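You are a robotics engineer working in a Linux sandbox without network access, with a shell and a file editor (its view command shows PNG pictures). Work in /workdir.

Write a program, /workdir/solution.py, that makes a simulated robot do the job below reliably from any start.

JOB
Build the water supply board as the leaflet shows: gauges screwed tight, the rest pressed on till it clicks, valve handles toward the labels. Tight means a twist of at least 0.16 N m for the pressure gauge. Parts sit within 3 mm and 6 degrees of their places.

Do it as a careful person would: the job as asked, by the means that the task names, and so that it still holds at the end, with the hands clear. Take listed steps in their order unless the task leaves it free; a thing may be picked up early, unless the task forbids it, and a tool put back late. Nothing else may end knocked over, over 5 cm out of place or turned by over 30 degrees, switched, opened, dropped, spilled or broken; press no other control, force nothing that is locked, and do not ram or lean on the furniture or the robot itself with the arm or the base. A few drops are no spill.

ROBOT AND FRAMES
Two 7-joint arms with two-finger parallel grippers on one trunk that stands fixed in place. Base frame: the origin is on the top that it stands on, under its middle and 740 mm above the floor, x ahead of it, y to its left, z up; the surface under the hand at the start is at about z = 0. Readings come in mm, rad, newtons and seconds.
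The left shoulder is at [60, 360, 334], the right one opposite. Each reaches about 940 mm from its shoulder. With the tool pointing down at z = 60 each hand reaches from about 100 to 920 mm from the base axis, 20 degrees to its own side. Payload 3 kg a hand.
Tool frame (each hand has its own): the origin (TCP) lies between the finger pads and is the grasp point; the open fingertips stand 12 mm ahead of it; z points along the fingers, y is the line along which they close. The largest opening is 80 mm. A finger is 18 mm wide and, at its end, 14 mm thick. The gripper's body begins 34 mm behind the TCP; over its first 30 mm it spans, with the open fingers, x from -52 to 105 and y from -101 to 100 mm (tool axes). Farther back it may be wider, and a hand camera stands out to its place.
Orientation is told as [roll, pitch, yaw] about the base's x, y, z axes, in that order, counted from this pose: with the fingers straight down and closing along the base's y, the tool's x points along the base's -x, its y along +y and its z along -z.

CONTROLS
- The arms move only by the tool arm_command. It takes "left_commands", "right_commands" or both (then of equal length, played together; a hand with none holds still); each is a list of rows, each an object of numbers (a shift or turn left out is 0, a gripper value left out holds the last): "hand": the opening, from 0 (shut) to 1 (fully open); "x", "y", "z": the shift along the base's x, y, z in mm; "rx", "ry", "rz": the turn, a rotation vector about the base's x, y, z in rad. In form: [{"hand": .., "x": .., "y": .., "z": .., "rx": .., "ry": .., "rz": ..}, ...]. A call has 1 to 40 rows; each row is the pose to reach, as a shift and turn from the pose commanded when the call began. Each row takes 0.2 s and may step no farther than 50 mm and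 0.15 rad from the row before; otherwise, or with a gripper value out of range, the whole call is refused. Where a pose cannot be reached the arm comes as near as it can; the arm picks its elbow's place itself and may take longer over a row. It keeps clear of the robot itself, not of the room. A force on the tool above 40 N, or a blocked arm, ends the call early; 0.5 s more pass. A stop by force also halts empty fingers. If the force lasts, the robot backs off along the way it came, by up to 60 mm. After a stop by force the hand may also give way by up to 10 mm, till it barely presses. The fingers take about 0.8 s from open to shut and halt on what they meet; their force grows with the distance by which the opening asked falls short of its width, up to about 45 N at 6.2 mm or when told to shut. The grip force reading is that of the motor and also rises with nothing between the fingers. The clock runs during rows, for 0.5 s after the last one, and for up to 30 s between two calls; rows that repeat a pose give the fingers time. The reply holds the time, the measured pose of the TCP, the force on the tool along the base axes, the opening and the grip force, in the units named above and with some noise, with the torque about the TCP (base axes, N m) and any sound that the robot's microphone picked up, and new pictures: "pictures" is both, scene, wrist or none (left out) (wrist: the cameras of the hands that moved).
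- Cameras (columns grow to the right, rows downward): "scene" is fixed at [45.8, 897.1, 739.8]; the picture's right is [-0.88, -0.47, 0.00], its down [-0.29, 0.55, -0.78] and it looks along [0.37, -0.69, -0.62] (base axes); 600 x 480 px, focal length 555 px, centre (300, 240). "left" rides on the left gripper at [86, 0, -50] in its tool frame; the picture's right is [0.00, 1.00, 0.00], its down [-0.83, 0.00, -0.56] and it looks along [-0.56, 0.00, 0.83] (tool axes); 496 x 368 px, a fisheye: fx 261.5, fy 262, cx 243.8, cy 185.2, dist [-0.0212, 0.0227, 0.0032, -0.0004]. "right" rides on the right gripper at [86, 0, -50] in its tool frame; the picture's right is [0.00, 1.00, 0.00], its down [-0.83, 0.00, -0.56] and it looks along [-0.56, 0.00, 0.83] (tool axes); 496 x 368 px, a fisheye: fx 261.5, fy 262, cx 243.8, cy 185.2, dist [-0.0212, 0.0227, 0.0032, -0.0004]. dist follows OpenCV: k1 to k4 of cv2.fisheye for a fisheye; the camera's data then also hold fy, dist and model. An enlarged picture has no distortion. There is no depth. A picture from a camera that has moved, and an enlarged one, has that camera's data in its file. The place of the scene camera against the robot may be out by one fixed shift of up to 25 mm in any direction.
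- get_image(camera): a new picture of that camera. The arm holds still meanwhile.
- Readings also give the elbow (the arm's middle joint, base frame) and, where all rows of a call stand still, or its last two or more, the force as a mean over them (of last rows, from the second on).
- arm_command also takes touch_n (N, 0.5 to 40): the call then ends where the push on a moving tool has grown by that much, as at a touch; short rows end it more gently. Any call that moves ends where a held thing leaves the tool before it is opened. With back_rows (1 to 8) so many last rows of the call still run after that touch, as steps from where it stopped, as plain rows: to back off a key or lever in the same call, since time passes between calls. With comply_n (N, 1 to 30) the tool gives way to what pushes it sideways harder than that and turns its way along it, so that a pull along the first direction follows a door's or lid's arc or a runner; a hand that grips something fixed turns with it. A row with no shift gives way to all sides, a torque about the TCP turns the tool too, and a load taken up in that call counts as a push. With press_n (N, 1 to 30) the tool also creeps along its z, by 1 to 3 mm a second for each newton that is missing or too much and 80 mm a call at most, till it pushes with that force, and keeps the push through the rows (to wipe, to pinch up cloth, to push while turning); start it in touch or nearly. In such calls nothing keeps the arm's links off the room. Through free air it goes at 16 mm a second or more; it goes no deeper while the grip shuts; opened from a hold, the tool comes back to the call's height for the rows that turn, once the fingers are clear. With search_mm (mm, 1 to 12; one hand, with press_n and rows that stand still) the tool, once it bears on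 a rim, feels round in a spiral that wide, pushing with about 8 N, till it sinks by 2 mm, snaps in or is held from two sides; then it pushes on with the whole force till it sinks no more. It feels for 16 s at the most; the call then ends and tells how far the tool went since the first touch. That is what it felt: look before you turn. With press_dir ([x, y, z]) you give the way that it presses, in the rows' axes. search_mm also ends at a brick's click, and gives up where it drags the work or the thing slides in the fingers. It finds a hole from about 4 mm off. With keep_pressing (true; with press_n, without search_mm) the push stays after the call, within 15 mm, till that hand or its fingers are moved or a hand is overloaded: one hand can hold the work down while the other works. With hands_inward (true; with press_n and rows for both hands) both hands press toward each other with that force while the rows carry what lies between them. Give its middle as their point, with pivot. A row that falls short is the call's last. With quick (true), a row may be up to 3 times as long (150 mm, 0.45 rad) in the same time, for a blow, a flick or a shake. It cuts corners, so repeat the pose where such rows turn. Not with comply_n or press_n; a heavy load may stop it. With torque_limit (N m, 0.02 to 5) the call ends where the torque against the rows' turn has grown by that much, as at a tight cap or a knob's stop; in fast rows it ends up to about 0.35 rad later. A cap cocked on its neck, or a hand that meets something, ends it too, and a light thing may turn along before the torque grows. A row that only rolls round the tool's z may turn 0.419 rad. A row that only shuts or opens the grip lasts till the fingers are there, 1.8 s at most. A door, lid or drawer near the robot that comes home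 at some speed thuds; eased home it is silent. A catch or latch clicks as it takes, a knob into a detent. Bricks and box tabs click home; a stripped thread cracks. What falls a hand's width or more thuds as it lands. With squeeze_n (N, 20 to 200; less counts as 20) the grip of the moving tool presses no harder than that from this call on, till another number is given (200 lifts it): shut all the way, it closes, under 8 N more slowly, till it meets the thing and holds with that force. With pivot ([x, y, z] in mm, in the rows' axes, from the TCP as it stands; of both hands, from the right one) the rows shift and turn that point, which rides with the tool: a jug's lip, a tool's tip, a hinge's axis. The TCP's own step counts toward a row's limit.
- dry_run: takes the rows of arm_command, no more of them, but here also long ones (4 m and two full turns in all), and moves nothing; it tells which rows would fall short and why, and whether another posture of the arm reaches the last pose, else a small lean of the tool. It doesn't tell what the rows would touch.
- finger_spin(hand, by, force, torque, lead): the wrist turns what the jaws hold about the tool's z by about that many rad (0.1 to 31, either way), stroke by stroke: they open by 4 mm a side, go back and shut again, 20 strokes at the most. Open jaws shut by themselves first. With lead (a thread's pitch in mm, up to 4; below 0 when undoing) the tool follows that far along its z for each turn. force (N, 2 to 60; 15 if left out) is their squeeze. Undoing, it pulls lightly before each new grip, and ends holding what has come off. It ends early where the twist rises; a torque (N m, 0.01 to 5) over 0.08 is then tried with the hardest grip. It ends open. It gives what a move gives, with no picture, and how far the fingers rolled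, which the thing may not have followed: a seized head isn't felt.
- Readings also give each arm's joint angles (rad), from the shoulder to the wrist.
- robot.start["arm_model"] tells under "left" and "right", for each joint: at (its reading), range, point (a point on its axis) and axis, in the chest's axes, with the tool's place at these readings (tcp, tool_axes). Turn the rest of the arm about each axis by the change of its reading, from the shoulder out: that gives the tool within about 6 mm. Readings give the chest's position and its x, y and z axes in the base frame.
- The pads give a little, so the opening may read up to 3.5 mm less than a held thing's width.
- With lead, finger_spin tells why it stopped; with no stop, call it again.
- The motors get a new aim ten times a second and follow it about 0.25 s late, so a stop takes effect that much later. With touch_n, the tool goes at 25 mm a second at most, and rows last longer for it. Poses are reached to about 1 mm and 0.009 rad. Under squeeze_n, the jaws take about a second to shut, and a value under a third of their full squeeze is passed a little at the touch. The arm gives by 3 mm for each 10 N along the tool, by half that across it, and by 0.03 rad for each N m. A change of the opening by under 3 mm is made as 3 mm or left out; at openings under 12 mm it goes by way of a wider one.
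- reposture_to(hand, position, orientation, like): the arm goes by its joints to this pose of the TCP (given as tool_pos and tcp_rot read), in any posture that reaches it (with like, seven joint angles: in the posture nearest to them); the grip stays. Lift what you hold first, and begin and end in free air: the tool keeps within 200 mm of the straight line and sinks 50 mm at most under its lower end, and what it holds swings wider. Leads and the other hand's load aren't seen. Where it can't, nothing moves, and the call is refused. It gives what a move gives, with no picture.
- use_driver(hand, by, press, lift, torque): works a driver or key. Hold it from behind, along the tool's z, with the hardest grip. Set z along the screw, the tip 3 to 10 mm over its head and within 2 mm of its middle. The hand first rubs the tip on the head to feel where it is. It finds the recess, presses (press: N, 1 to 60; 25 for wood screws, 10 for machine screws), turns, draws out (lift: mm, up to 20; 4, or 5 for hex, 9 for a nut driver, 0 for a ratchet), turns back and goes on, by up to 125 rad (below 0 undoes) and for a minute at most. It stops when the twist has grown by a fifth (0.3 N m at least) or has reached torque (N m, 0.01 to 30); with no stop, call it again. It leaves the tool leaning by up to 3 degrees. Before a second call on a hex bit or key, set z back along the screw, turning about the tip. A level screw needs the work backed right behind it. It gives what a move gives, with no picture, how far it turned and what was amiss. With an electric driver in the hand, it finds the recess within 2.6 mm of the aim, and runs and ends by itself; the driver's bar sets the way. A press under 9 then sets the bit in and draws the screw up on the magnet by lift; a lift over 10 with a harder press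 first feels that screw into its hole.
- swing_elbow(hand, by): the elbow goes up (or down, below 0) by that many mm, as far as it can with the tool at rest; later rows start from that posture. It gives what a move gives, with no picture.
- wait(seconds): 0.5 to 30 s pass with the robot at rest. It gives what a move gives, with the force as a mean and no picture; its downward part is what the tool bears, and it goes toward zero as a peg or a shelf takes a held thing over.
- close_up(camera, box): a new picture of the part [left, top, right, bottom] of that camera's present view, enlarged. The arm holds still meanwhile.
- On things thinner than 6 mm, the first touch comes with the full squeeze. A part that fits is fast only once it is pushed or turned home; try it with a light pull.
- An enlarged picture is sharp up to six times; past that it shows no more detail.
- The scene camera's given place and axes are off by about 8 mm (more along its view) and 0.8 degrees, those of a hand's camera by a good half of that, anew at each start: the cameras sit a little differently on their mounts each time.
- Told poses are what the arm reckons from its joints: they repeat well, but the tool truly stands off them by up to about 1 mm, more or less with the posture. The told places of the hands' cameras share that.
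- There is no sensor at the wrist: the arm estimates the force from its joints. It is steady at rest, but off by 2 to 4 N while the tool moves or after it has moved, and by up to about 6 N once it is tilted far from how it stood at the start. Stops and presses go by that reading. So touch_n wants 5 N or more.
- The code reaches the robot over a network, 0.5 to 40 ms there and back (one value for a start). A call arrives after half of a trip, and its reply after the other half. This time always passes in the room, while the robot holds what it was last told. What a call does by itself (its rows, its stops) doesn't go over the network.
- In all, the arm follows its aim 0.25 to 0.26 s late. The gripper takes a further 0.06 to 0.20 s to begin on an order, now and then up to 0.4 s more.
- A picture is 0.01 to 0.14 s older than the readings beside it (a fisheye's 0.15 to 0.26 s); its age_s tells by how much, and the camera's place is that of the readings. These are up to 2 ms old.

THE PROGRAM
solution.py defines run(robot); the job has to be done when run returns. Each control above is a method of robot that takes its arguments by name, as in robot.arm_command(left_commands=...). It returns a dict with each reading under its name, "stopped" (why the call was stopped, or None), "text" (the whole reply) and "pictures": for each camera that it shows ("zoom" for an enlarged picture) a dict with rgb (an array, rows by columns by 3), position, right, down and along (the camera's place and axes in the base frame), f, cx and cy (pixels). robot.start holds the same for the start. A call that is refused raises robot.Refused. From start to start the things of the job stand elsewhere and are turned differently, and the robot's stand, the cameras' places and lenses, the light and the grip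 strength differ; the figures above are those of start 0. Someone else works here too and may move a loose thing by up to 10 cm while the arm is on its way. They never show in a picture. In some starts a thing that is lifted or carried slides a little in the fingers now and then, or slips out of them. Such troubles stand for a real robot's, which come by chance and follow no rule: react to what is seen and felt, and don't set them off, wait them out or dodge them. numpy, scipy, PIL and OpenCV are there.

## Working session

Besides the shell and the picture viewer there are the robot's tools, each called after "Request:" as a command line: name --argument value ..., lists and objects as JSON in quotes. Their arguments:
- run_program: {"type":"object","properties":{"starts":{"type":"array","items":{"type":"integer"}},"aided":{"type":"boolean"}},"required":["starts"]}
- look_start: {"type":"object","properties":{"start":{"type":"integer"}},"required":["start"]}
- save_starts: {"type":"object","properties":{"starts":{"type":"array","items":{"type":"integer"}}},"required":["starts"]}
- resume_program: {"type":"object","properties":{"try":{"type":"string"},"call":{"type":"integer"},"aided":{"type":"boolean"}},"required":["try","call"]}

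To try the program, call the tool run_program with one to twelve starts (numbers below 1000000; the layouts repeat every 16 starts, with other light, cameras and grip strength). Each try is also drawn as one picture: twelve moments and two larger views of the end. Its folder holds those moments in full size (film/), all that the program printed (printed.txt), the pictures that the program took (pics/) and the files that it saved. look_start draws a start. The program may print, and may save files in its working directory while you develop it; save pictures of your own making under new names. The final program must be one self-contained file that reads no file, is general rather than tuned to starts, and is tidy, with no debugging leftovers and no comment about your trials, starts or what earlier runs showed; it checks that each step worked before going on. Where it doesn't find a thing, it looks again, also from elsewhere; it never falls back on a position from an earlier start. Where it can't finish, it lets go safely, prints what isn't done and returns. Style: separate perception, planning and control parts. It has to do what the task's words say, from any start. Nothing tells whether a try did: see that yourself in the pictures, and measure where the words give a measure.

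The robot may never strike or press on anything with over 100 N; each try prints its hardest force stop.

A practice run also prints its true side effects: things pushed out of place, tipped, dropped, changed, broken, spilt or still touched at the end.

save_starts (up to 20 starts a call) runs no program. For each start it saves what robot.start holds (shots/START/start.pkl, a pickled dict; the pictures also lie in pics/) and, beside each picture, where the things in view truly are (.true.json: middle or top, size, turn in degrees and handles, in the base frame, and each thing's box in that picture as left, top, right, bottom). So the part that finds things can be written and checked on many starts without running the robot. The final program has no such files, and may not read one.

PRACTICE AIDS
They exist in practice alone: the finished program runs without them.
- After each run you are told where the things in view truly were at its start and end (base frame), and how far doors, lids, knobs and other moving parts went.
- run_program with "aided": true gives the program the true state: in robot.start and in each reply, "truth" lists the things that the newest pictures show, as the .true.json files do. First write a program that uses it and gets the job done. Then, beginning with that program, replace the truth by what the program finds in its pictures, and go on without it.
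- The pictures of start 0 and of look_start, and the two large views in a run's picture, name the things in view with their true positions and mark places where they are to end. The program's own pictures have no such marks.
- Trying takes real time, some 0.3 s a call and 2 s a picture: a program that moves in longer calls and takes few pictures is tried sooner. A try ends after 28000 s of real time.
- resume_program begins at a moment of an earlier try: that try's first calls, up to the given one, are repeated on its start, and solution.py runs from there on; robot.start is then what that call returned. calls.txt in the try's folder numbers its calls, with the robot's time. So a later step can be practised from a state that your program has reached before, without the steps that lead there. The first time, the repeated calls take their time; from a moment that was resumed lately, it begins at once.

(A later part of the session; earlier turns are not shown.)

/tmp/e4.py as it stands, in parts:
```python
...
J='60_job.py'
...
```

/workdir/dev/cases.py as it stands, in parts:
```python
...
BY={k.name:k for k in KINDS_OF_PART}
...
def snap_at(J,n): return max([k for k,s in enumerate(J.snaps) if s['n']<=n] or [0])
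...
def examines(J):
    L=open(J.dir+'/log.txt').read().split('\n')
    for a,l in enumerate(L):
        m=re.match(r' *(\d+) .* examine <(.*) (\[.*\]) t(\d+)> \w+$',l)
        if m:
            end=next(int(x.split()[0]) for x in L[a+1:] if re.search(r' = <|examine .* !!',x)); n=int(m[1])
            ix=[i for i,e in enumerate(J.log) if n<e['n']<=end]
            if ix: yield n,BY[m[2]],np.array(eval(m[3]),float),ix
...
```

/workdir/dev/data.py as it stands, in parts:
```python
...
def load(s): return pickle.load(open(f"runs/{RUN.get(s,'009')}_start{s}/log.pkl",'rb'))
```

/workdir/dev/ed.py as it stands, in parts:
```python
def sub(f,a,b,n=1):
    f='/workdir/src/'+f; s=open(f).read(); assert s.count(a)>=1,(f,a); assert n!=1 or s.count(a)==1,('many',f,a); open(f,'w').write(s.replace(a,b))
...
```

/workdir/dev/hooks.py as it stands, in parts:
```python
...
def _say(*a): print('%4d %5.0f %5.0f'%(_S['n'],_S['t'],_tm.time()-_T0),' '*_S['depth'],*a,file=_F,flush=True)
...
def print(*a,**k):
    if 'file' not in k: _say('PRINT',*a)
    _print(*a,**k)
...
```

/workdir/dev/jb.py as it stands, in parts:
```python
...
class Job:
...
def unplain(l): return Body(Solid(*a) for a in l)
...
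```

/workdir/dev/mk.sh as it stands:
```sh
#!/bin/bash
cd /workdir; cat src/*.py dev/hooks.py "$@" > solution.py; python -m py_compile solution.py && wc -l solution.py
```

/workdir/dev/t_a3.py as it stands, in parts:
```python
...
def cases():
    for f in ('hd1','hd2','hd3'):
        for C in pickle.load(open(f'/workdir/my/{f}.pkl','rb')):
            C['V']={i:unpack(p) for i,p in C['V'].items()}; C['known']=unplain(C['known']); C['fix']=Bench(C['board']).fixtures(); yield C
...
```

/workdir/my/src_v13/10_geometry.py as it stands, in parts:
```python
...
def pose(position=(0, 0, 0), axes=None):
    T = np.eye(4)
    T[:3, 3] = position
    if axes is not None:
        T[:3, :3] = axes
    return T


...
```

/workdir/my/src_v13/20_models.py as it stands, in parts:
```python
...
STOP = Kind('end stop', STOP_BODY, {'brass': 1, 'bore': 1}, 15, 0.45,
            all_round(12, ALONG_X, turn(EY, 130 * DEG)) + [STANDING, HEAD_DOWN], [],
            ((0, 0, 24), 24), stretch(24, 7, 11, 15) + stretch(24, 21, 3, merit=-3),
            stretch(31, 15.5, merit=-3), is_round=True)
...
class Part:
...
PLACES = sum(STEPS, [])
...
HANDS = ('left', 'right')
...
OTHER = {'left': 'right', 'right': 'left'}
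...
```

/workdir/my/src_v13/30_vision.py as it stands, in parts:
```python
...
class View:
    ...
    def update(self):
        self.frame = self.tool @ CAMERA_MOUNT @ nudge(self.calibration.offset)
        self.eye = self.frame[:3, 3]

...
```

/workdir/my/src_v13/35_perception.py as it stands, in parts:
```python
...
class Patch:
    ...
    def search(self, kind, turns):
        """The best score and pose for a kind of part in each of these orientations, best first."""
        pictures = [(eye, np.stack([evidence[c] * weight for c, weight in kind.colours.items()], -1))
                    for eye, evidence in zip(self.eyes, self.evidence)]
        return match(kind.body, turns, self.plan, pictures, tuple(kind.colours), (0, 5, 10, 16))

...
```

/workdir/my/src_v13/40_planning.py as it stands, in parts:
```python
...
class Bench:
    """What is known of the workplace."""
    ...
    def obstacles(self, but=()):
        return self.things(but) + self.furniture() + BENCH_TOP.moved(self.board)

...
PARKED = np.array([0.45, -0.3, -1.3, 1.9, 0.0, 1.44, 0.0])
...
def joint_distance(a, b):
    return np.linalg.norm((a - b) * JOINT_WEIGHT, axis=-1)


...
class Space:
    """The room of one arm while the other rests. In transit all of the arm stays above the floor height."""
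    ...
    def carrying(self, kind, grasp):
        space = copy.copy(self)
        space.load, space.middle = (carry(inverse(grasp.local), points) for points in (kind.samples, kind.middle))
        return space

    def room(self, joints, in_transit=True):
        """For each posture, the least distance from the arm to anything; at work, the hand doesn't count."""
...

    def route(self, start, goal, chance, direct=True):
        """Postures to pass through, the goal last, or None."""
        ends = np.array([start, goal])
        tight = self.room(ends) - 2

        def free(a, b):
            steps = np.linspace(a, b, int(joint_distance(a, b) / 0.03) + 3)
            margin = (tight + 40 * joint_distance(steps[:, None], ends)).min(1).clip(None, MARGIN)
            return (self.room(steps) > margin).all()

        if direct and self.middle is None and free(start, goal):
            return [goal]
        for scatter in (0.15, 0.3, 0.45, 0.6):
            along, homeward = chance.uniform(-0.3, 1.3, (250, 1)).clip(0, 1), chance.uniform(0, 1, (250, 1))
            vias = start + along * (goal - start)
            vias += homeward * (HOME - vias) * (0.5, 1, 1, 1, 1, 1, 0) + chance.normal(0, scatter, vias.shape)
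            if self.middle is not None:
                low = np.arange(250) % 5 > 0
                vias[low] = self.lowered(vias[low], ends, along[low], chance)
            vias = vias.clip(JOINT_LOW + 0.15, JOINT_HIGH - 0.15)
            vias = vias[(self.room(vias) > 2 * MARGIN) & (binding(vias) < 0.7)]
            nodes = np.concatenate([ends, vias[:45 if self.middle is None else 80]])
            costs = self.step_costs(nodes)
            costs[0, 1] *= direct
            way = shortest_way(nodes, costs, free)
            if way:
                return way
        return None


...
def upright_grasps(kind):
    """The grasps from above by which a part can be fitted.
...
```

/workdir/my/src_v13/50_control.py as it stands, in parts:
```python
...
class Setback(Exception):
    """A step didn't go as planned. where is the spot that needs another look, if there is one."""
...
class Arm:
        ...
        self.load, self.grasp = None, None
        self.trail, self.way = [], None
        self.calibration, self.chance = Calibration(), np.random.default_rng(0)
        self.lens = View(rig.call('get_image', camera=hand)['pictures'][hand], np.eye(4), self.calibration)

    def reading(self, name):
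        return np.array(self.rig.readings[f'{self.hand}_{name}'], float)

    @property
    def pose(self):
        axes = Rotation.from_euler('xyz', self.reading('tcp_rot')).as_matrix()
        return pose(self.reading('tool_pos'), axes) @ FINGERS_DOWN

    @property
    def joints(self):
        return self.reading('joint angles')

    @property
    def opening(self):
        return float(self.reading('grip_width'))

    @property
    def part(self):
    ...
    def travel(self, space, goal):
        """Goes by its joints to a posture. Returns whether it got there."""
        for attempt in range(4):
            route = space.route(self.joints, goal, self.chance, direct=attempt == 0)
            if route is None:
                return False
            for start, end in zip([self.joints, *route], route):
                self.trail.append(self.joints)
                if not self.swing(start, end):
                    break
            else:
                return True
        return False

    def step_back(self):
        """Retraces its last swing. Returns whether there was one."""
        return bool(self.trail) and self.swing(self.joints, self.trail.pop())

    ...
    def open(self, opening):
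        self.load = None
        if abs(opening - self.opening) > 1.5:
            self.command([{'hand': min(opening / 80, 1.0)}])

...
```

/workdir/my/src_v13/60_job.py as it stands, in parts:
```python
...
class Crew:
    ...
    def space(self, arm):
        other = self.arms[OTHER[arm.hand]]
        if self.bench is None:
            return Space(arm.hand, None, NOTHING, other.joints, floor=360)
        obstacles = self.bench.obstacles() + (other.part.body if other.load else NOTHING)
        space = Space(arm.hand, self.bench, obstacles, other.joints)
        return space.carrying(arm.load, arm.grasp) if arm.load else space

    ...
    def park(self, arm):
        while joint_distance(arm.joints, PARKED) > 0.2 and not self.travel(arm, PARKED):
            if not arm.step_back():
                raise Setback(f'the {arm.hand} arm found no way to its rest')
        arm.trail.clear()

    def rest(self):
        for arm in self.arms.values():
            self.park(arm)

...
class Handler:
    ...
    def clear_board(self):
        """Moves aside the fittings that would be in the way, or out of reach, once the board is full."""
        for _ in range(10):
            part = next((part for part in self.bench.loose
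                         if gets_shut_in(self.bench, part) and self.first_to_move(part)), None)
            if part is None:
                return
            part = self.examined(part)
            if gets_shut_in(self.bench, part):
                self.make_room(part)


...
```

```bash
cd /workdir; grep -H "travel failed" runs/03[1-8]*/log.txt runs/04*/log.txt | sed 's/runs\///;s/\/log.txt//' | cut -c1-170; echo; grep -c "hand_over" runs/03[1-8]*/log.txt | awk -F: '{s+=$2}END{print s" handovers"}';  grep -H "swing left its line" runs/03[6-8]*/log.txt runs/04*/log.txt | sed 's/runs\///;s/\/log.txt//' | cut -c1-200; grep -h "refused" runs/03[6-8]*/log.txt runs/04*/log.txt | cut -c18-170 | sed 's/^ *//' | head -60
```

```text
031_start0: 510   701  1346     travel failed left [ 0.6 -0.  -0.7  2.8  2.3 -0.4 -1.3] [ 0.3 -0.1 -0.5  2.7  1.   1.1 -2.6]
031_start13: 306   424   994      travel failed right [ 0.2  0.5 -1.6  2.7 -2.6 -0.5  0.9] [-0.1 -0.2 -0.6  2.7 -0.6  0.7 -0.8]
031_start13: 839  1378  2086     travel failed left [-0.4 -0.3  1.3  2.5 -1.9 -0.1 -2. ] [-0.2  0.3  0.1  2.4  0.8  1.5  2. ]
031_start13: 839  1378  2087     travel failed left [-0.4 -0.3  1.3  2.5 -1.9 -0.1 -2. ] [ 0.4  0.1 -0.6  2.7  0.9  1.5  1.8]
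031_start17: 925  1485  2166      travel failed right [ 0.4  0.4  1.   2.2  0.1  0.8 -0. ] [ 0.9  0.7  0.5  1.9 -2.5 -0.4 -1.8]
031_start24: 588   856  1614     travel failed left [ 0.7 -1.5 -1.5  2.8 -1.3  1.4 -3.1] [ 0.6 -1.6 -1.5  2.9 -1.5  1.6 -3.3]
031_start24: 591   859  1617     travel failed left [ 0.4 -1.2 -1.2  2.9 -1.3  1.1 -2.9] [ 0.5 -1.1 -1.4  2.9 -1.3  1.2 -2.8]
031_start25: 662  1231  1972     travel failed left [-1.3  0.8  1.7  2.8 -1.1  1.4  0.6] [-1.3  1.1  1.7  2.9 -1.3  1.2  0.8]
031_start27: 371   502  1104     travel failed left [ 0.8 -0.6 -1.1  2.9 -0.9  0.7 -1.5] [ 0.8 -0.7 -1.3  2.9 -1.2  0.8 -1.3]
032_start27: 591   965  1827     travel failed left [ 0.7 -0.7 -1.2  2.8 -1.   1.  -1.2] [ 0.8 -0.7 -1.3  2.9 -1.2  0.8 -1.3]
032_start32: 481   741  1694     travel failed left [ 0.7 -0.1 -0.8  2.8  2.3 -0.3 -1.3] [ 0.3 -0.1 -0.5  2.7  1.   1.1 -2.6]
032_start37: 809  1284  2547      travel failed left [ 0.2 -1.3 -1.2  2.8 -1.   1.6  0.8] [ 0.2 -1.5 -1.5  2.9 -1.2  2.   0.7]
032_start37: 815  1293  2555      travel failed left [ 0.3 -1.3 -1.6  2.8 -1.   1.8 -2.1] [ 0.2 -1.5 -1.5  2.9 -1.1  1.9 -2.5]
032_start42: 873  1443  2564     travel failed left [ 1.9 -0.4 -0.7  2.8  0.   1.  -0.6] [ 0.6 -0.7  1.4  2.9 -2.5 -0.2  0.7]
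032_start42: 873  1443  2572     travel failed left [ 1.9 -0.4 -0.7  2.8  0.   1.  -0.6] [ 0.7 -1.   1.7  2.6 -2.5 -0.5  1. ]
032_start42: 873  1443  2575     travel failed left [ 1.9 -0.4 -0.7  2.8  0.   1.  -0.6] [ 0.6 -0.6  1.4  2.8 -2.7 -0.2  0.8]
032_start42: 873  1443  2578     travel failed left [ 1.9 -0.4 -0.7  2.8  0.   1.  -0.6] [ 0.7 -1.   1.7  2.9 -2.2 -0.2  0.7]
032_start42: 873  1443  2582     travel failed left [ 1.9 -0.4 -0.7  2.8  0.   1.  -0.6] [ 0.7 -0.9  1.6  2.7 -2.5 -0.5  0.9]
032_start42: 874  1459  2594     travel failed left [ 1.9 -0.4 -0.7  2.8  0.   1.  -0.6] [ 0.7 -0.9  1.7  2.6 -2.6 -0.5  1.1]
032_start45: 276   380  1201      travel failed right [ 0.2  0.5 -1.6  2.6 -2.6 -0.5  0.9] [-0.  -0.2 -0.7  2.7 -0.6  0.7 -0.8]
032_start45: 276   380  1216      travel failed right [ 0.2  0.5 -1.6  2.6 -2.6 -0.5  0.9] [ 0.1 -0.5 -1.1  2.9 -0.4  0.5  1.8]
032_start46:1319  2109  3213     travel failed right [-1.3 -0.3  1.2  2.8 -0.9  0.1 -0.8] [-1.5 -0.5  1.5  2.8 -1.1  0.3 -0.7]
032_start46:1780  2899  4116      travel failed left [ 0.5 -0.3 -1.3  1.9  0.   1.4 -0. ] [ 1.1 -1.3  1.6  2.9  0.8  1.5 -1.3]
032_start46:1781  2906  4124      travel failed left [ 0.8 -0.9 -0.6  2.2  0.3  2.1  0.5] [ 1.1 -1.2  1.6  2.9  0.7  1.5  1.8]
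033_start48: 529   861  1734     travel failed left [ 1.  -0.1 -0.5  2.9  2.  -0.2 -0.8] [ 2.   0.4 -1.4  2.6  1.8  1.1 -2.5]
033_start49: 630  1005  1929     travel failed left [-0.9  0.7  1.7  2.5 -1.2  0.4  1.3] [-0.9  0.8  1.6  2.9 -1.3  0.8  1.4]
033_start50: 246   348  1066   travel failed right [-1.   1.3  1.5  2.7 -0.7  1.3 -1.6] [-1.3  1.6  1.6  2.9 -1.2  1.5 -1.5]
033_start50: 271   396  1215   travel failed right [-0.4 -0.2 -0.3  2.9  0.3  0.7 -2.6] [-1.3  1.6  1.6  2.9 -1.2  1.5 -1.5]
033_start50:1048  1722  2822     travel failed right [-0.1  0.5  1.3  2.3 -1.1  0.7 -3.3] [ 0.5 -0.3 -1.3  1.9  0.   1.4  0. ]
033_start52: 246   316   982     travel failed right [ 1.  -1.3 -1.2  2.9 -1.2  1.4 -0.8] [ 1.  -1.4 -1.5  2.9 -1.5  1.4 -1. ]
033_start54: 207   284  1144   travel failed right [ 0.9 -0.1 -1.5  2.5 -2.  -0.3 -2.7] [ 1.1 -0.2 -0.4  2.8  0.3  0.8 -2.6]
033_start54: 208   284  1153   travel failed right [ 0.9 -0.1 -1.5  2.5 -2.  -0.3 -2.7] [-0.2  0.3 -0.1  2.2  0.3  1.  -2.7]
033_start54: 530   853  1850     travel failed left [ 2.  -1.5 -1.4  2.9 -0.9  1.4 -0.7] [ 2.1 -1.5 -1.5  2.9 -1.2  1.9 -0.5]
033_start54: 533   856  1853     travel failed left [ 1.9 -1.5 -1.3  2.8 -0.8  1.7 -0.4] [ 2.1 -1.5 -1.5  2.9 -1.2  1.9 -0.5]
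033_start56: 943  1559  2584     travel failed right [-0.3  0.4  1.2  2.4 -1.2  0.5 -3.2] [-0.7  0.9  0.9  2.4 -2.  -0.3 -2.7]
033_start57: 948  1560  2515      travel failed left [-0.7  0.3  1.8  2.8 -0.7  0.9  1.1] [-0.7  0.5  1.5  2.8 -1.2  0.5  1.1]
033_start57: 954  1570  2531      travel failed left [-0.5  0.6  1.5  2.8 -1.   0.6 -0.8] [-0.7  0.7  1.6  2.9 -1.2  0.8 -1. ]
033_start57: 966  1592  2577     travel failed left [ 0.2  0.3  1.   2.6 -0.7  0.4  1.1] [ 0.5 -0.3 -1.3  1.9  0.   1.4  0. ]
033_start57: 986  1637  2617     travel failed right [-0.4  0.6  1.5  2.7 -0.8  0.5 -0.3] [-0.7  0.4  1.7  2.9 -1.   0.6 -0.4]
034_start58: 720  1163  2264     travel failed left [ 0.9 -0.7 -0.8  2.7  2.3  0.3 -1.9] [ 1.3 -0.8 -1.1  2.9  2.7 -0.1 -2.1]
034_start58: 745  1198  2323     travel failed right [-0.6  1.   1.5  2.5 -2.5  0.7  1.6] [ 0.5 -0.3 -1.3  1.9  0.   1.4  0. ]
034_start58: 746  1202  2330     travel failed right [ 0.1  0.6  1.   2.3 -2.   0.7  1.6] [ 0.5 -0.3 -1.3  1.9  0.   1.4  0. ]
034_start58:1229  2026  3336     travel failed left [ 1.9 -0.4 -0.7  2.8  0.   1.  -0.6] [ 0.5 -0.7  1.6  2.9 -2.5 -0.1  0.7]
034_start58:1229  2026  3345     travel failed left [ 1.9 -0.4 -0.7  2.8  0.   1.  -0.6] [ 0.6 -1.   1.8  2.6 -2.5 -0.4  1. ]
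034_start58:1229  2026  3349     travel failed left [ 1.9 -0.4 -0.7  2.8  0.   1.  -0.6] [ 0.5 -0.7  1.6  2.9 -2.5 -0.1  0.7]
034_start58:1229  2026  3353     travel failed left [ 1.9 -0.4 -0.7  2.8  0.   1.  -0.6] [ 0.7 -1.   1.7  2.6 -2.5 -0.5  1. ]
034_start58:1229  2026  3356     travel failed left [ 1.9 -0.4 -0.7  2.8  0.   1.  -0.6] [ 0.7 -0.9  1.7  2.6 -2.7 -0.5  1.3]
034_start58:1229  2026  3358     travel failed left [ 1.9 -0.4 -0.7  2.8  0.   1.  -0.6] [ 0.6 -0.9  1.7  2.7 -2.2 -0.4  0.7]
034_start62: 545   871  1892      travel failed left [ 0.7 -0.1  0.5  2.8  0.5  0.9  1.6] [ 1.8  0.3 -0.9  2.6 -2.6 -0.5  1.4]
034_start62: 877  1458  2596     travel failed left [ 0.5  0.1  0.3  2.7 -2.4 -0.2  0.3] [ 0.5 -0.3 -1.3  1.9  0.   1.4  0. ]
034_start65: 831  1327  2323      travel failed right [ 0.4  0.4  1.   2.2  0.1  0.8 -0. ] [ 0.9  0.7  0.5  1.9 -2.5 -0.4 -1.8]
036_start66: 675  1101  2203     travel failed left [ 1.2 -0.8 -1.1  2.9  2.5 -0.1 -1.8] [ 1.3 -0.8 -1.1  2.9  2.6 -0.  -2. ]
036_start66: 700  1136  2258     travel failed right [-0.6  1.   1.5  2.5 -2.5  0.7  1.6] [ 0.5 -0.3 -1.3  1.9  0.   1.4  0. ]
036_start73: 896  1528  2625     travel failed left [-0.7  0.6  1.5  2.8 -1.3  0.6  1.2] [ 0.5 -0.3 -1.3  1.9  0.   1.4  0. ]
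036_start74: 579   919  1970     travel failed left [ 1.2 -0.8 -1.1  2.9  2.2 -0.  -2. ] [ 1.3 -0.8 -1.1  2.9  2.7 -0.1 -2.1]
036_start74: 900  1470  2656     travel failed left [ 1.9 -0.4 -0.7  2.8  0.   1.  -0.6] [ 0.6 -0.7  1.6  2.9 -2.5 -0.1  0.7]
036_start74: 900  1470  2660     travel failed left [ 1.9 -0.4 -0.7  2.8  0.   1.  -0.6] [ 0.7 -0.6  1.3  2.8 -2.8 -0.2 -2.4]
036_start74: 900  1470  2664     travel failed left [ 1.9 -0.4 -0.7  2.8  0.   1.  -0.6] [ 0.7 -1.   1.7  2.6 -2.5 -0.5  1. ]
036_start74: 900  1470  2668     travel failed left [ 1.9 -0.4 -0.7  2.8  0.   1.  -0.6] [ 0.6 -0.9  1.7  2.7 -2.4 -0.4  0.9]
036_start74: 901  1485  2684     travel failed left [ 1.9 -0.4 -0.7  2.8  0.   1.  -0.6] [ 0.6 -0.7  1.6  2.9 -2.5 -0.1  0.7]
036_start74: 902  1490  2691     travel failed left [ 1.9 -0.4 -0.7  2.8  0.   1.  -0.6] [ 0.6 -0.9  1.7  2.7 -2.4 -0.4  0.9]
037_start46: 547   846  1546      travel failed left [ 0.7 -0.1  0.5  2.7  0.5  0.9  1.6] [ 1.8  0.3 -0.9  2.5 -2.6 -0.5  1.4]
037_start62:1263  1936  2879     travel failed right [ 0.4 -0.3 -1.3  1.9  0.   1.4 -0. ] [-0.   0.6  1.2  2.5 -1.1  0.7  1.5]
037_start73: 939  1561  2333     travel failed left [-0.7  0.6  1.5  2.8 -1.3  0.6  1.2] [ 0.5 -0.3 -1.3  1.9  0.   1.4  0. ]
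038_start90: 502   778  1556     travel failed right [-0.6  1.2  1.4  2.6 -2.7  0.8  1.6] [ 0.5 -0.3 -1.3  1.9  0.   1.4  0. ]
038_start90: 611   940  1773     travel failed right [-0.6  1.   1.5  2.5 -2.5  0.7  1.6] [ 0.5 -0.3 -1.3  1.9  0.   1.4  0. ]
038_start90: 613   944  1786     travel failed right [-0.1  0.7  1.1  2.3 -1.3  0.7  1.8] [ 0.5 -0.3 -1.3  1.9  0.   1.4  0. ]
038_start90: 958  1524  2616     travel failed left [ 1.9 -0.4 -0.7  2.8  0.   1.  -0.6] [ 0.5 -0.7  1.6  2.9 -2.5 -0.1  0.7]
038_start90: 958  1524  2622     travel failed left [ 1.9 -0.4 -0.7  2.8  0.   1.  -0.6] [ 0.7 -1.   1.7  2.6 -2.5 -0.5  1. ]
038_start90: 958  1524  2624     travel failed left [ 1.9 -0.4 -0.7  2.8  0.   1.  -0.6] [ 0.7 -0.9  1.7  2.6 -2.6 -0.5  1.1]
038_start90: 958  1524  2627     travel failed left [ 1.9 -0.4 -0.7  2.8  0.   1.  -0.6] [ 0.6 -0.9  1.7  2.7 -2.3 -0.4  0.7]
038_start90: 958  1524  2629     travel failed left [ 1.9 -0.4 -0.7  2.8  0.   1.  -0.6] [ 0.6 -0.9  1.7  2.7 -2.4 -0.4  0.9]
038_start90: 958  1524  2632     travel failed left [ 1.9 -0.4 -0.7  2.8  0.   1.  -0.6] [ 0.6 -0.9  1.8  2.6 -2.5 -0.4  1. ]
040_start86:2125  3023  3322   travel failed left [ 0.3  0.6  0.9  2.2 -0.6  0.8 -0.9] [ 0.5 -0.3 -1.3  1.9  0.   1.4  0. ]
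042_start114: 511   832   845     travel failed right [-0.6  1.   1.5  2.5 -2.5  0.7  1.6] [ 0.5 -0.3 -1.3  1.9  0.   1.4  0. ]
043_start114:   2     0   833  travel failed right [-0.6  1.2  1.4  2.6 -2.6  0.8  1.6] [ 0.5 -0.3 -1.3  1.9  0.   1.4  0. ]

735 handovers
036_start66: 668  1095  2196     swing left its line left [ 1.  -0.6 -1.1  2.7  2.   0.4 -1.5] [ 0.4 -0.3 -1.3  1.9  0.   1.4 -0. ] [ 1.3 -0.8 -1.1  2.9  2.6 -0.  -2. ]
036_start66: 670  1097  2198     swing left its line left [ 1.1 -0.7 -0.9  2.9  2.5 -0.  -1.8] [ 1.1 -0.7 -1.   2.9  2.6 -0.  -2. ] [ 1.3 -0.8 -1.1  2.9  2.6 -0.  -2. ]
036_start66: 673  1099  2201     swing left its line left [ 1.1 -0.7 -0.8  2.9  2.4 -0.  -1.7] [ 1.2 -0.7 -1.   2.9  2.7 -0.  -2.2] [ 1.3 -0.8 -1.1  2.9  2.6 -0.  -2. ]
036_start66: 675  1101  2203     swing left its line left [ 1.2 -0.8 -1.1  2.9  2.5 -0.1 -1.8] [ 1.2 -0.8 -1.2  2.8  2.6 -0.1 -1.9] [ 1.3 -0.8 -1.1  2.9  2.6 -0.  -2. ]
036_start66: 702  1140  2264     swing left its line right [-0.2  0.8  1.2  2.4 -1.7  0.7  1.1] [-0.6  1.   1.5  2.5 -2.5  0.7  1.6] [ 0.1  0.6  1.   2.2 -1.1  0.9  0.6]
036_start70: 211   290  1294   swing left its line right [ 1.5  0.1 -1.6  2.7  2.1 -0.3 -1.5] [ 1.5  0.4 -1.6  2.7  2.5 -0.4 -1. ] [ 0.9 -0.9 -0.7  2.9  0.6 -0.4 -1.8]
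036_start70: 889  1420  2611     swing left its line left [ 0.1 -0.2 -0.2  2.9 -1.   0.2 -1.4] [ 0.2 -0.2 -1.4  2.9 -2.4 -0.4 -0.4] [ 1.  -0.4 -0.5  2.9 -0.8  0.7 -1.6]
036_start71: 239   335  1389   swing left its line right [ 1.7  0.1 -1.9  2.4 -1.   0.2 -3.2] [ 1.6  0.8 -2.2  2.5 -2.7 -0.4 -3.3] [ 1.  -0.7 -0.9  2.2 -0.7  0.9 -2.8]
036_start73: 353   528  1458   swing left its line right [ 1.   0.1 -1.6  2.6  0.6  1.   0.4] [ 0.8 -0.1 -1.5  2.6  0.3  0.9  0.7] [ 1.2 -0.6 -1.1  2.7 -0.5  1.   0.6]
036_start74: 573   916  1966     swing left its line left [ 1.1 -0.7 -1.2  2.6  2.1  0.3 -1.6] [ 0.5 -0.3 -1.3  1.9 -0.   1.4  0. ] [ 1.3 -0.8 -1.1  2.9  2.7 -0.1 -2.1]
036_start74: 575   917  1967     swing left its line left [ 1.2 -0.6 -1.1  2.8  2.3  0.1 -1.9] [ 1.2 -0.6 -1.2  2.7  2.4  0.  -2.1] [ 1.3 -0.8 -1.1  2.9  2.7 -0.1 -2.1]
036_start74: 577   918  1969     swing left its line left [ 1.  -0.7 -1.1  2.8  2.2  0.1 -2.2] [ 1.1 -0.8 -1.1  2.7  2.3  0.1 -2.4] [ 1.3 -0.8 -1.1  2.9  2.7 -0.1 -2.1]
036_start74: 579   919  1970     swing left its line left [ 1.2 -0.8 -1.1  2.9  2.2 -0.  -2. ] [ 1.3 -0.8 -1.2  2.9  2.3 -0.1 -2.2] [ 1.3 -0.8 -1.1  2.9  2.7 -0.1 -2.1]
036_start77: 743  1258  2419     swing left its line left [-0.4  0.2  0.4  2.5 -2.1 -0.4 -1.7] [-0.7 -0.1  1.2  2.6 -2.5 -0.4 -2.7] [-1.8  1.   1.5  2.9 -0.6  0.5 -2.8]
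037_start45: 797  1344  2099     swing left its line left [-1.7  0.5  1.8  2.9 -0.4  0.4 -3.1] [-1.7  0.8  1.6  2.9 -0.9  0.6 -2.7] [-1.8  1.   1.5  2.9 -0.6  0.5 -2.8]
038_start95: 436   630  1305   swing left its line left [ 1.7 -0.  -1.1  2.7 -2.1 -0.2 -0.8] [ 2.  -0.3 -1.7  2.9 -2.2 -0.2 -1.4] [ 1.6 -0.3 -0.7  2.8 -0.3  0.6 -1.4]
[refused] reposture_to it found no way there; nothing moved [1.07, -1.06, -0.18, 2.03, 0.12, 0.44, -1.14]
[refused] reposture_to it found no way there; nothing moved [1.28, -0.83, -1.1, 2.91, 2.63, -0.05, -2.01]
[refused] reposture_to it found no way there; nothing moved [1.28, -0.83, -1.1, 2.91, 2.63, -0.05, -2.01]
[refused] reposture_to it found no way there; nothing moved [1.19, -0.73, -1.02, 2.89, 2.71, -0.05, -2.17]
[refused] reposture_to it found no way there; nothing moved [1.28, -0.83, -1.1, 2.91, 2.63, -0.05, -2.01]
[refused] reposture_to it found no way there; nothing moved [1.28, -0.83, -1.1, 2.91, 2.63, -0.05, -2.01]
[refused] reposture_to it found no way there; nothing moved [0.06, 0.62, 1.02, 2.17, -1.07, 0.87, 0.62]
[refused] reposture_to it found no way there; nothing moved [-1.03, 1.4, 1.85, 2.88, -1.26, 1.47, 1.61]
[refused] reposture_to it found no way there; nothing moved [1.29, -0.06, -1.31, 2.78, 1.85, -0.42, -1.23]
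[refused] reposture_to it found no way there; nothing moved [1.09, -0.49, -0.98, 2.83, 1.22, -0.42, -1.51]
[refused] reposture_to it found no way there; nothing moved [0.45, -0.27, -1.1, 2.89, -1.83, -0.04, -0.81]
[refused] reposture_to it found no way there; nothing moved [0.73, -0.32, -0.82, 2.89, -1.29, 0.35, -1.22]
[refused] reposture_to it found no way there; nothing moved [1.22, -0.18, -1.37, 2.31, -1.38, 0.43, -3.0]
[refused] reposture_to it found no way there; nothing moved [0.83, -0.11, -1.47, 2.61, 0.3, 0.86, 0.66]
[refused] reposture_to it found no way there; nothing moved [0.87, -0.03, -0.91, 2.51, 0.34, 1.18, -0.15]
[refused] reposture_to it found no way there; nothing moved [1.29, -0.84, -1.14, 2.89, 2.71, -0.06, -2.13]
[refused] reposture_to it found no way there; nothing moved [1.29, -0.84, -1.14, 2.89, 2.71, -0.06, -2.13]
[refused] reposture_to it found no way there; nothing moved [1.29, -0.84, -1.14, 2.89, 2.71, -0.06, -2.13]
[refused] reposture_to it found no way there; nothing moved [1.29, -0.84, -1.14, 2.89, 2.71, -0.06, -2.13]
[refused] reposture_to it found no way there; nothing moved [-1.06, 1.3, 1.87, 2.89, -1.21, 1.38, 0.79]
[refused] reposture_to it found no way there; nothing moved [-0.22, 0.03, 0.51, 2.69, -0.38, 0.47, 1.03]
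[refused] reposture_to it found no way there; nothing moved [0.57, -1.21, -1.55, 2.9, -1.45, 1.23, -0.49]
[refused] reposture_to it found no way there; nothing moved [-1.09, 0.28, 1.28, 2.72, -1.87, -0.1, -2.75]
[refused] reposture_to it found no way there; nothing moved [-1.46, 0.65, 1.37, 2.81, -1.24, 0.19, -2.79]
[refused] reposture_to it found no way there; nothing moved [-0.59, 0.21, 0.8, 2.59, -1.4, -0.05, -2.07]
[refused] reposture_to it found no way there; nothing moved [-1.22, 0.25, 1.49, 2.78, -1.61, 0.08, -2.81]
[refused] reposture_to it found no way there; nothing moved [-1.66, 0.8, 1.58, 2.89, -0.89, 0.56, -2.73]
[refused] reposture_to it found no way there; nothing moved [-0.06, 0.06, 0.75, 2.67, 1.27, 0.22, -0.06]
[refused] reposture_to it found no way there; nothing moved [1.01, -0.03, -0.84, 2.83, 1.44, 0.25, -1.34]
[refused] reposture_to it found no way there; nothing moved [-0.53, -0.32, 1.51, 2.89, 2.42, -0.14, 0.06]
[refused] reposture_to it found no way there; nothing moved [-0.15, -0.05, 0.28, 2.9, -0.52, 0.18, 0.48]
[refused] reposture_to it found no way there; nothing moved [0.59, 0.21, 0.4, 2.39, 2.1, 0.21, 1.2]
[refused] reposture_to it found no way there; nothing moved [0.77, -0.13, -0.47, 2.75, -1.47, 0.14, 0.9]
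[refused] reposture_to it found no way there; nothing moved [-0.02, 0.1, 0.62, 2.6, 2.24, 0.14, -1.87]
[refused] reposture_to it found no way there; nothing moved [-0.7, 0.55, 1.5, 2.82, -1.23, 0.54, 1.14]
[refused] reposture_to it found no way there; nothing moved [-0.77, -0.08, 1.15, 2.73, -1.6, -0.05, -2.93]
[refused] reposture_to it found no way there; nothing moved [-1.42, 0.6, 1.52, 2.79, -0.9, 0.33, -2.54]
[refused] reposture_to it found no way there; nothing moved [-1.29, 1.56, 1.58, 2.89, -1.21, 1.55, -1.54]
[refused] reposture_to it found no way there; nothing moved [1.85, -1.56, -1.57, 2.89, -1.21, 1.55, -1.54]
[refused] reposture_to it found no way there; nothing moved [-0.29, -0.14, -0.05, 2.68, 1.59, 0.16, -1.44]
[refused] reposture_to it found no way there; nothing moved [0.48, -0.44, 0.1, 2.88, 1.69, 0.04, -1.8]
[refused] reposture_to it found no way there; nothing moved [1.12, 0.45, -0.05, 2.07, -1.18, 0.08, -0.92]
[refused] reposture_to it found no way there; nothing moved [-0.72, 0.06, 0.58, 2.65, -1.98, -0.09, 0.21]
[refused] reposture_to it found no way there; nothing moved [-0.13, 0.1, 0.45, 2.53, -1.5, 0.21, -0.4]
[refused] reposture_to it found no way there; nothing moved [1.85, -1.56, -1.57, 2.89, -1.21, 1.55, -1.54]
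[refused] reposture_to it found no way there; nothing moved [0.26, 0.42, 0.78, 2.25, -0.36, 0.64, 1.22]
[refused] reposture_to it found no way there; nothing moved [0.49, -0.03, 0.5, 2.58, 0.17, 0.98, 1.19]
[refused] reposture_to it found no way there; nothing moved [-0.37, 0.03, 0.29, 2.82, -0.71, 0.11, 0.53]
[refused] reposture_to it found no way there; nothing moved [1.98, -0.33, -1.69, 2.89, -2.23, -0.15, -1.45]
[refused] reposture_to it found no way there; nothing moved [1.86, -0.31, -1.37, 2.86, -1.6, 0.08, -1.44]
[refused] reposture_to it found no way there; nothing moved [2.11, -1.49, -1.47, 2.9, -1.15, 1.9, -0.49]
[refused] reposture_to it found no way there; nothing moved [2.11, -1.49, -1.47, 2.9, -1.15, 1.9, -0.49]
[refused] reposture_to it found no way there; nothing moved [1.11, 0.29, -0.24, 2.29, -1.92, -0.06, 0.08]
[refused] reposture_to it found no way there; nothing moved [-1.29, 1.56, 1.57, 2.89, -1.22, 1.55, -1.54]
```

```bash
cd /workdir; export OMP_NUM_THREADS=1 OPENBLAS_NUM_THREADS=1; cat > dev/t_a9.py <<'E'
# collects the states in which an arm found no route
import sys; exec(open('/workdir/dev/cases.py').read())
out=[]
for f in sorted(glob.glob('/workdir/runs/0[34]*/log.txt')):
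    run=f.split('/')[-2]; L=open(f).read().split('\n')
    if run<'033' or run.startswith('043'): continue
    hits=[(a,l) for a,l in enumerate(L) if 'travel failed' in l]
    if not hits: continue
    try: J=Job(run)
    except Exception as e: print(run,e); continue
    for a,l in hits:
        n=int(l.split()[0]); hand=re.search(r'failed (\w+)',l)[1]; goal=np.array(re.findall(r'\[([^\]]*)\]',l)[1].split(),float)
        st={}
        trail=[]
        for c in J.calls:
            if c[0]>n: break
            if c[3]: 
                st.update(c[3])
                if c[1]=='reposture_to' and c[2]['hand']==hand: trail.append(np.array(st[hand+'_joint angles']))
        parked=joint_distance(goal,PARKED)<0.15
        ctx=[x[16:].strip()[:40] for x in L[max(0,a-3):a]]
        out.append(dict(run=run,n=n,hand=hand,goal=goal,parked=parked,q={h:np.array(st[h+'_joint angles']) for h in HANDS},snap=J.snaps[snap_at(J,n)],trail=trail[-8:],ctx=ctx))
        if parked: print(run,n,hand,out[-1]['q'][hand].round(2),'other',out[-1]['q'][OTHER[hand]].round(2),ctx[-1],flush=True)
pickle.dump(out,open('/workdir/my/stuck.pkl','wb'))
E
python dev/t_a9.py
```

```text
033_start50 1048 right [-0.1   0.48  1.27  2.28 -1.12  0.72 -3.28] other [-0.46  0.54  0.67  2.32  0.46  1.37 -3.44] take left <red valve [337, 154, 116] t70
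033_start57 966 left [ 0.18  0.3   1.04  2.64 -0.73  0.36  1.09] other [ 0.42 -0.26 -1.28  1.9   0.04  1.44 -0.02] examine <blue valve [141, -39, 16] t94> 
034_start58 745 right [-0.6   1.02  1.46  2.55 -2.46  0.68  1.6 ] other [-0.89 -0.01  1.14  2.68  1.03  1.12 -1.07] take left <end stop [353, 150, 153] t52>
034_start58 746 right [ 0.1   0.59  1.    2.31 -1.97  0.71  1.63] other [-0.89 -0.01  1.14  2.68  1.03  1.12 -1.07] travel failed right [-0.6  1.   1.5  2.5
034_start62 877 left [ 0.47  0.11  0.25  2.69 -2.4  -0.24  0.27] other [ 0.42 -0.27 -1.28  1.9   0.03  1.44 -0.02] examine <blue valve [140, 7, 14] t94> ri
036_start66 700 right [-0.61  1.02  1.46  2.55 -2.46  0.67  1.59] other [-0.92 -0.02  1.17  2.68  1.03  1.12 -1.07] take left <end stop [354, 150, 154] t52>
036_start73 896 left [-0.7   0.62  1.49  2.81 -1.28  0.59  1.17] other [ 0.47 -0.32 -1.31  1.9  -0.02  1.44  0.01] examine <blue valve [141, 6, 15] t94> ri
037_start73 939 left [-0.7   0.57  1.5   2.82 -1.25  0.56  1.15] other [ 0.42 -0.27 -1.28  1.9   0.03  1.44 -0.02] examine <blue valve [139, 6, 14] t94> ri
038_start90 502 right [-0.64  1.22  1.43  2.59 -2.7   0.78  1.59] other [ 0.64  0.07 -0.45  2.64  1.08  1.25 -1.16] take left <end stop [354, 150, 154] t60>
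038_start90 611 right [-0.6   1.02  1.46  2.55 -2.47  0.68  1.61] other [ 1.7  -0.99 -1.7   2.76 -0.24  0.69 -0.15] take left <end stop [355, 152, 155] t52>
038_start90 613 right [-0.08  0.65  1.09  2.32 -1.3   0.65  1.78] other [ 1.7  -0.99 -1.7   2.76 -0.24  0.69 -0.15] travel failed right [-0.6  1.   1.5  2.5
040_start86 2125 left [ 0.35  0.6   0.94  2.17 -0.64  0.82 -0.86] other [ 0.42 -0.27 -1.28  1.9   0.03  1.44 -0.02] examine <end stop [140, -84, 12] t90> ri
042_start114 511 right [-0.6   1.02  1.46  2.55 -2.47  0.68  1.6 ] other [ 1.7  -0.98 -1.7   2.76 -0.22  0.69 -0.16] take left <end stop [354, 149, 155] t52>
```

```bash
cd /workdir; export OMP_NUM_THREADS=1 OPENBLAS_NUM_THREADS=1; cat > /tmp/e.py <<'E'
exec(open('/workdir/dev/ed.py').read())
sub('40_planning.py','''    def route(self, start, goal, chance, direct=True):
        """Postures to pass through, the goal last, or None."""
''','''    def route(self, start, goal, chance, direct=True, trail=()):
        """Postures to pass through, the goal last, or None. The trail by which the arm came may lead out again."""
''')
sub('40_planning.py','''            nodes = np.concatenate([ends, vias[:45 if self.middle is None else 80]])
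''','''            nodes = np.vstack([ends, vias[:45 if self.middle is None else 80], *trail[-12:] * (scatter > 0.15)])
''')
E
python /tmp/e.py; cat > dev/t_a10.py <<'E'
import sys; exec(open('/workdir/dev/cases.py').read())
def bench_of(n):
    b=Bench(n['board']); b.pegboard=unplain(n['peg']); b.loose=[Part(BY[a],T) for a,T in n['loose']]; b.fitted={PLACES[i]:Part(PLACES[i].kind,T) for i,T in n['fitted'].items()}; return b
if __name__=='__main__':
 for C in pickle.load(open('/workdir/my/stuck.pkl','rb')):
    if not C['parked']: continue
    b=bench_of(C['snap']); h=C['hand']; o=OTHER[h]; sp=Space(h,b,b.obstacles(),C['q'][o]); r=[]
    for trail in ([],C['trail']):
        r.append(sum(sp.route(C['q'][h],PARKED,np.random.default_rng(s),trail=trail) is not None for s in range(6)))
    line=''
    if joint_distance(C['q'][o],PARKED)>0.2:
        so=Space(o,b,b.obstacles(),C['q'][h]).carrying(STOP,upright_grasps(STOP)[0]); s2=Space(h,b,b.obstacles())
        line='other first %d then %d'%(sum(so.route(C['q'][o],PARKED,np.random.default_rng(s)) is not None for s in range(6)),sum(s2.route(C['q'][h],PARKED,np.random.default_rng(s),trail=C['trail']) is not None for s in range(6)))
    tr=[C['q'][h]]+C['trail'][::-1][:5]
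    print(C['run'],C['n'],h,'room %.0f'%sp.room(C['q'][h][None])[0],'plain/trail',r,line,'retrace',[round(sp.room(np.linspace(a,c,30)).min()) for a,c in zip(tr,tr[1:])],flush=True)
E
python dev/t_a10.py
```

```text
033_start50 1048 right room 31 plain/trail [6, 6] other first 6 then 6 retrace [-17, -17, -13, 21, 20]
033_start57 966 left room 9 plain/trail [2, 6]  retrace [9, 12, 27, 27, 29]
034_start58 745 right room 7 plain/trail [5, 5] other first 6 then 6 retrace [-27, -32, -7, -9, -9]
034_start58 746 right room -7 plain/trail [0, 0] other first 6 then 6 retrace [-7, -32, -32, -7, -9]
034_start62 877 left room 14 plain/trail [2, 6]  retrace [13, 13, 31, 19, 19]
036_start66 700 right room 9 plain/trail [5, 5] other first 6 then 6 retrace [-27, -44, -46, -50, -58]
036_start73 896 left room 16 plain/trail [0, 6]  retrace [16, 16, 15, 42, 33]
037_start73 939 left room 17 plain/trail [0, 6]  retrace [13, 26, 35, 32, 33]
038_start90 502 right room 15 plain/trail [4, 4] other first 6 then 6 retrace [-23, -23, -23, -58, -76]
038_start90 611 right room 9 plain/trail [5, 5] other first 6 then 6 retrace [-27, -34, -23, -24, -38]
038_start90 613 right room -10 plain/trail [2, 2] other first 6 then 6 retrace [-10, -10, -27, -33, -22]
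040_start86 2125 left room 14 plain/trail [5, 6]  retrace [13, 13, 33, 26, 14]
042_start114 511 right room 7 plain/trail [5, 5] other first 6 then 6 retrace [-28, -34, -57, -68, -72]
```

```bash
cd /workdir; export OMP_NUM_THREADS=1 OPENBLAS_NUM_THREADS=1; cat > /tmp/e.py <<'E'
exec(open('/workdir/dev/ed.py').read())
sub('50_control.py','''            route = space.route(self.joints, goal, self.chance, direct=attempt == 0)
''','''            route = space.route(self.joints, goal, self.chance, attempt == 0, self.trail)
''')
sub('50_control.py','''    @property
    def part(self):
''','''    @property
    def is_parked(self):
        return joint_distance(self.joints, PARKED) < 0.2

    @property
    def part(self):
''')
sub('60_job.py','''        while joint_distance(arm.joints, PARKED) > 0.2 and not self.travel(arm, PARKED):
            if not arm.step_back():
                raise Setback(f'the {arm.hand} arm found no way to its rest')
''','''        """Brings an arm to its rest. If it is hemmed in, the other makes way; then it may retrace its swings."""
        other = self.arms[OTHER[arm.hand]]
        while not (arm.is_parked or self.travel(arm, PARKED)):
            if not (arm.step_back() if other.is_parked else self.travel(other, PARKED)):
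                raise Setback(f'the {arm.hand} arm found no way to its rest')
''')
E
python /tmp/e.py; grep -n "park\|trail" src/*.py | cut -c1-160
```

```text
src/40_planning.py:183:    def route(self, start, goal, chance, direct=True, trail=()):
src/40_planning.py:184:        """Postures to pass through, the goal last, or None. The trail by which the arm came may lead out again."""
src/40_planning.py:204:            nodes = np.vstack([ends, vias[:45 if self.middle is None else 80], *trail[-12:] * (scatter > 0.15)])
src/50_control.py:52:        self.trail, self.way = [], None
src/50_control.py:73:    def is_parked(self):
src/50_control.py:161:            route = space.route(self.joints, goal, self.chance, attempt == 0, self.trail)
src/50_control.py:165:                self.trail.append(self.joints)
src/50_control.py:174:        return bool(self.trail) and self.swing(self.joints, self.trail.pop())
src/60_job.py:25:    def park(self, arm):
src/60_job.py:28:        while not (arm.is_parked or self.travel(arm, PARKED)):
src/60_job.py:29:            if not (arm.step_back() if other.is_parked else self.travel(other, PARKED)):
src/60_job.py:31:        arm.trail.clear()
src/60_job.py:35:            self.park(arm)
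src/60_job.py:38:        self.park(self.arms[OTHER[hand]])
src/60_job.py:284:            crew.park(taker)
src/60_job.py:302:        crew.park(giver)
```

```bash
cd /workdir; export OMP_NUM_THREADS=1 OPENBLAS_NUM_THREADS=1; cat > /tmp/e.py <<'E'
exec(open('/workdir/dev/ed.py').read())
sub('60_job.py','''        while not (arm.is_parked or self.travel(arm, PARKED)):
            if not (arm.step_back() if other.is_parked else self.travel(other, PARKED)):
                raise Setback(f'the {arm.hand} arm found no way to its rest')
        arm.trail.clear()
''','''        for _ in range(10):
            if arm.is_parked or self.travel(arm, PARKED):
                return arm.trail.clear()
            if not (arm.step_back() if other.is_parked else self.travel(other, PARKED)):
                break
        raise Setback(f'the {arm.hand} arm found no way to its rest')
''')
E
python /tmp/e.py; cat dev/t_z4.py; python dev/t_z4.py 041_start108 041_start112 041_start113 041_start115 041_start117
```

```text
# the last pictures (the final review) of some tries
import glob,sys,numpy as np,cv2
from PIL import Image
rows=[]
for run in sys.argv[1:]:
    fs=sorted(glob.glob(f'/workdir/runs/{run}/pics/*_*.png'),key=lambda f:int(f.split('/')[-1].split('_')[0]))[-12:]
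    ims=[Image.open(f).convert('RGB') for f in fs]
    ims=[cv2.putText(np.array(im.resize((200,200))),run[-3:],(3,16),0,0.55,(255,255,0),2) for im in ims]
    rows+=[np.hstack(ims[:6]),np.hstack(ims[6:])]
Image.fromarray(np.vstack(rows)).save('/workdir/my/z4.png')
```

View /workdir/my/z4.png

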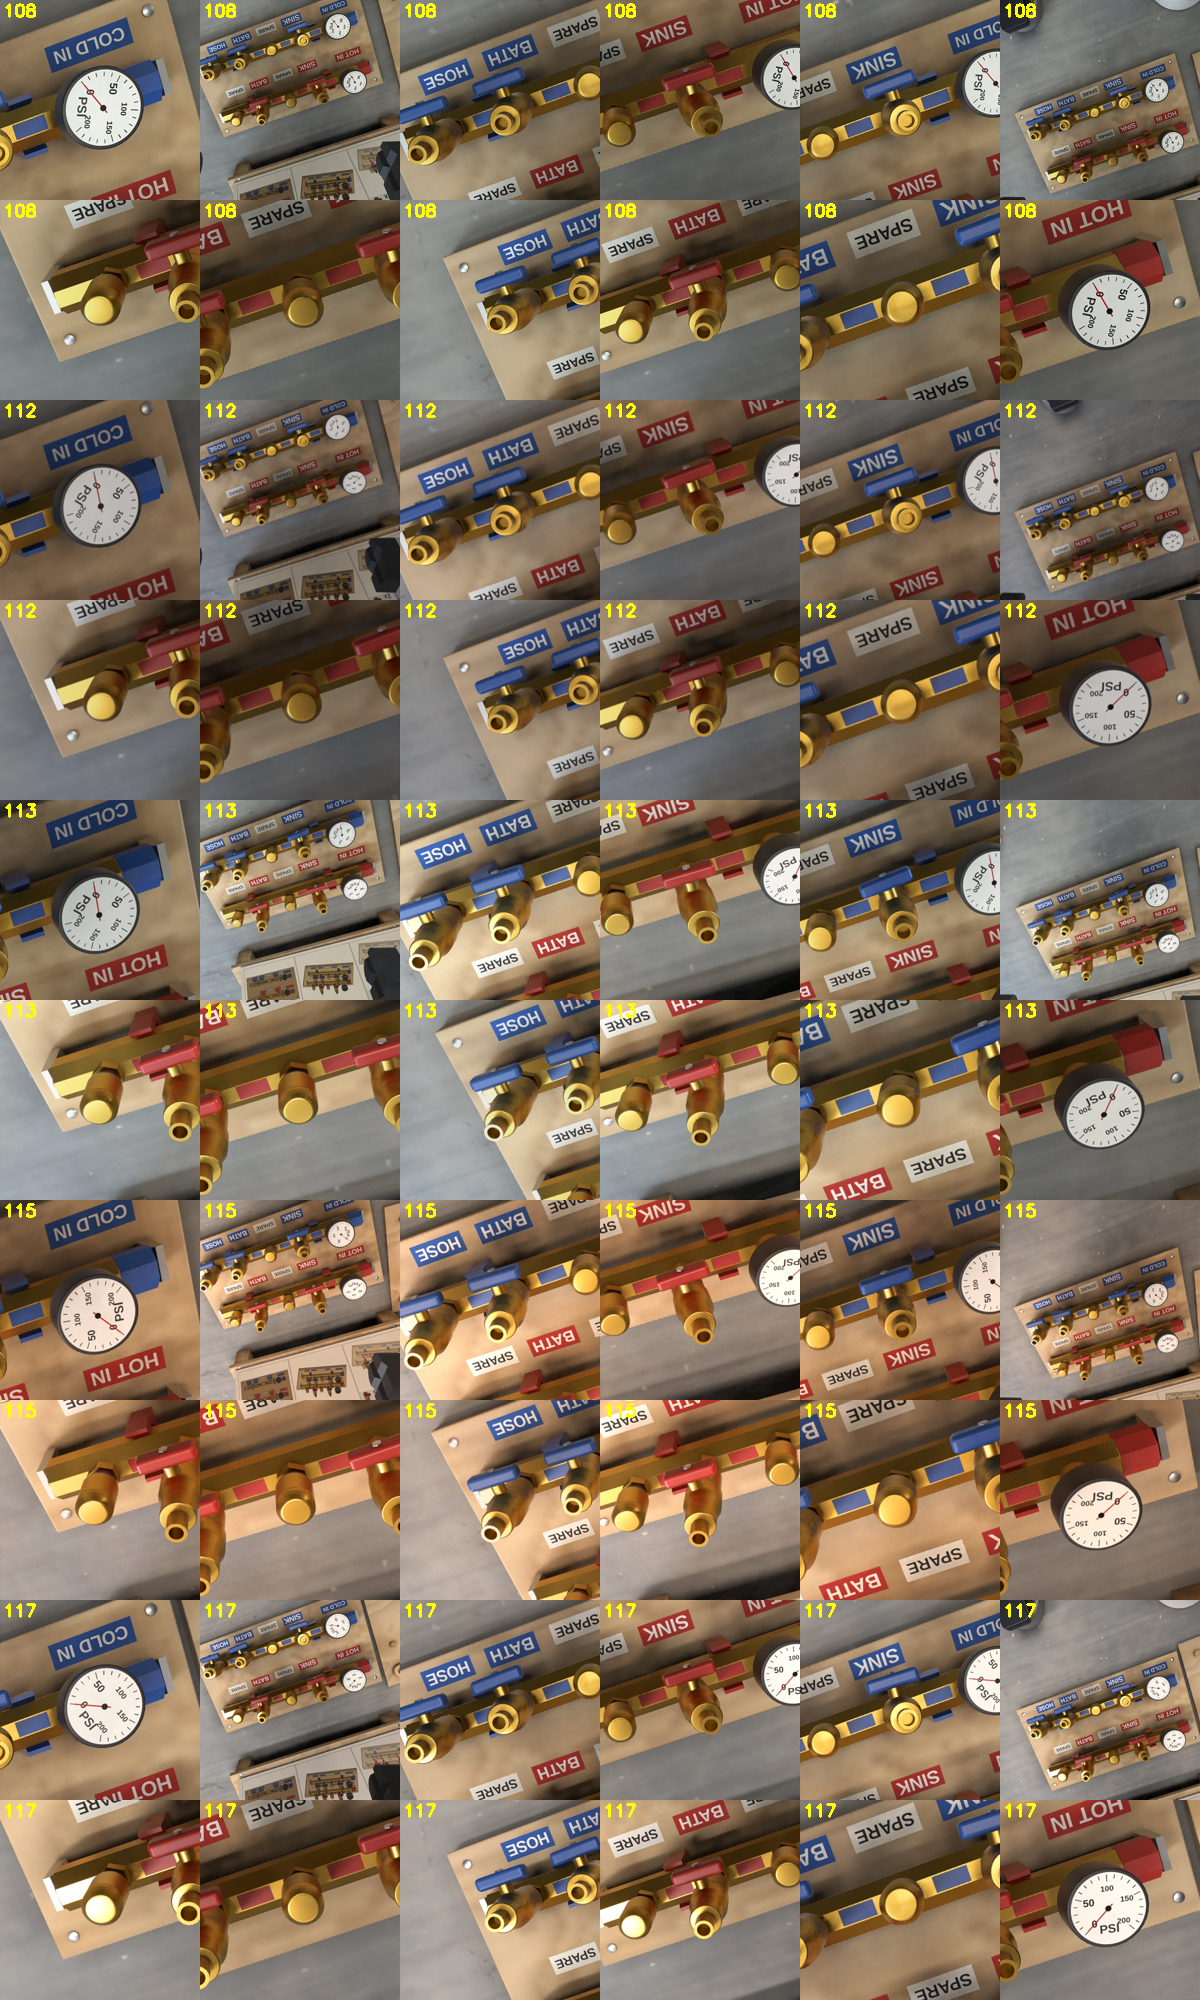

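```bash
cd /workdir; cat >> dev/res1.py <<'E'
    for a in (L,R): _say(a.hand,np.round(a.joints,3).tolist(),a.pose[:3].round(2).tolist(),a.opening)
E
bash dev/mk.sh dev/res1.py
```

```text
2864 solution.py
```

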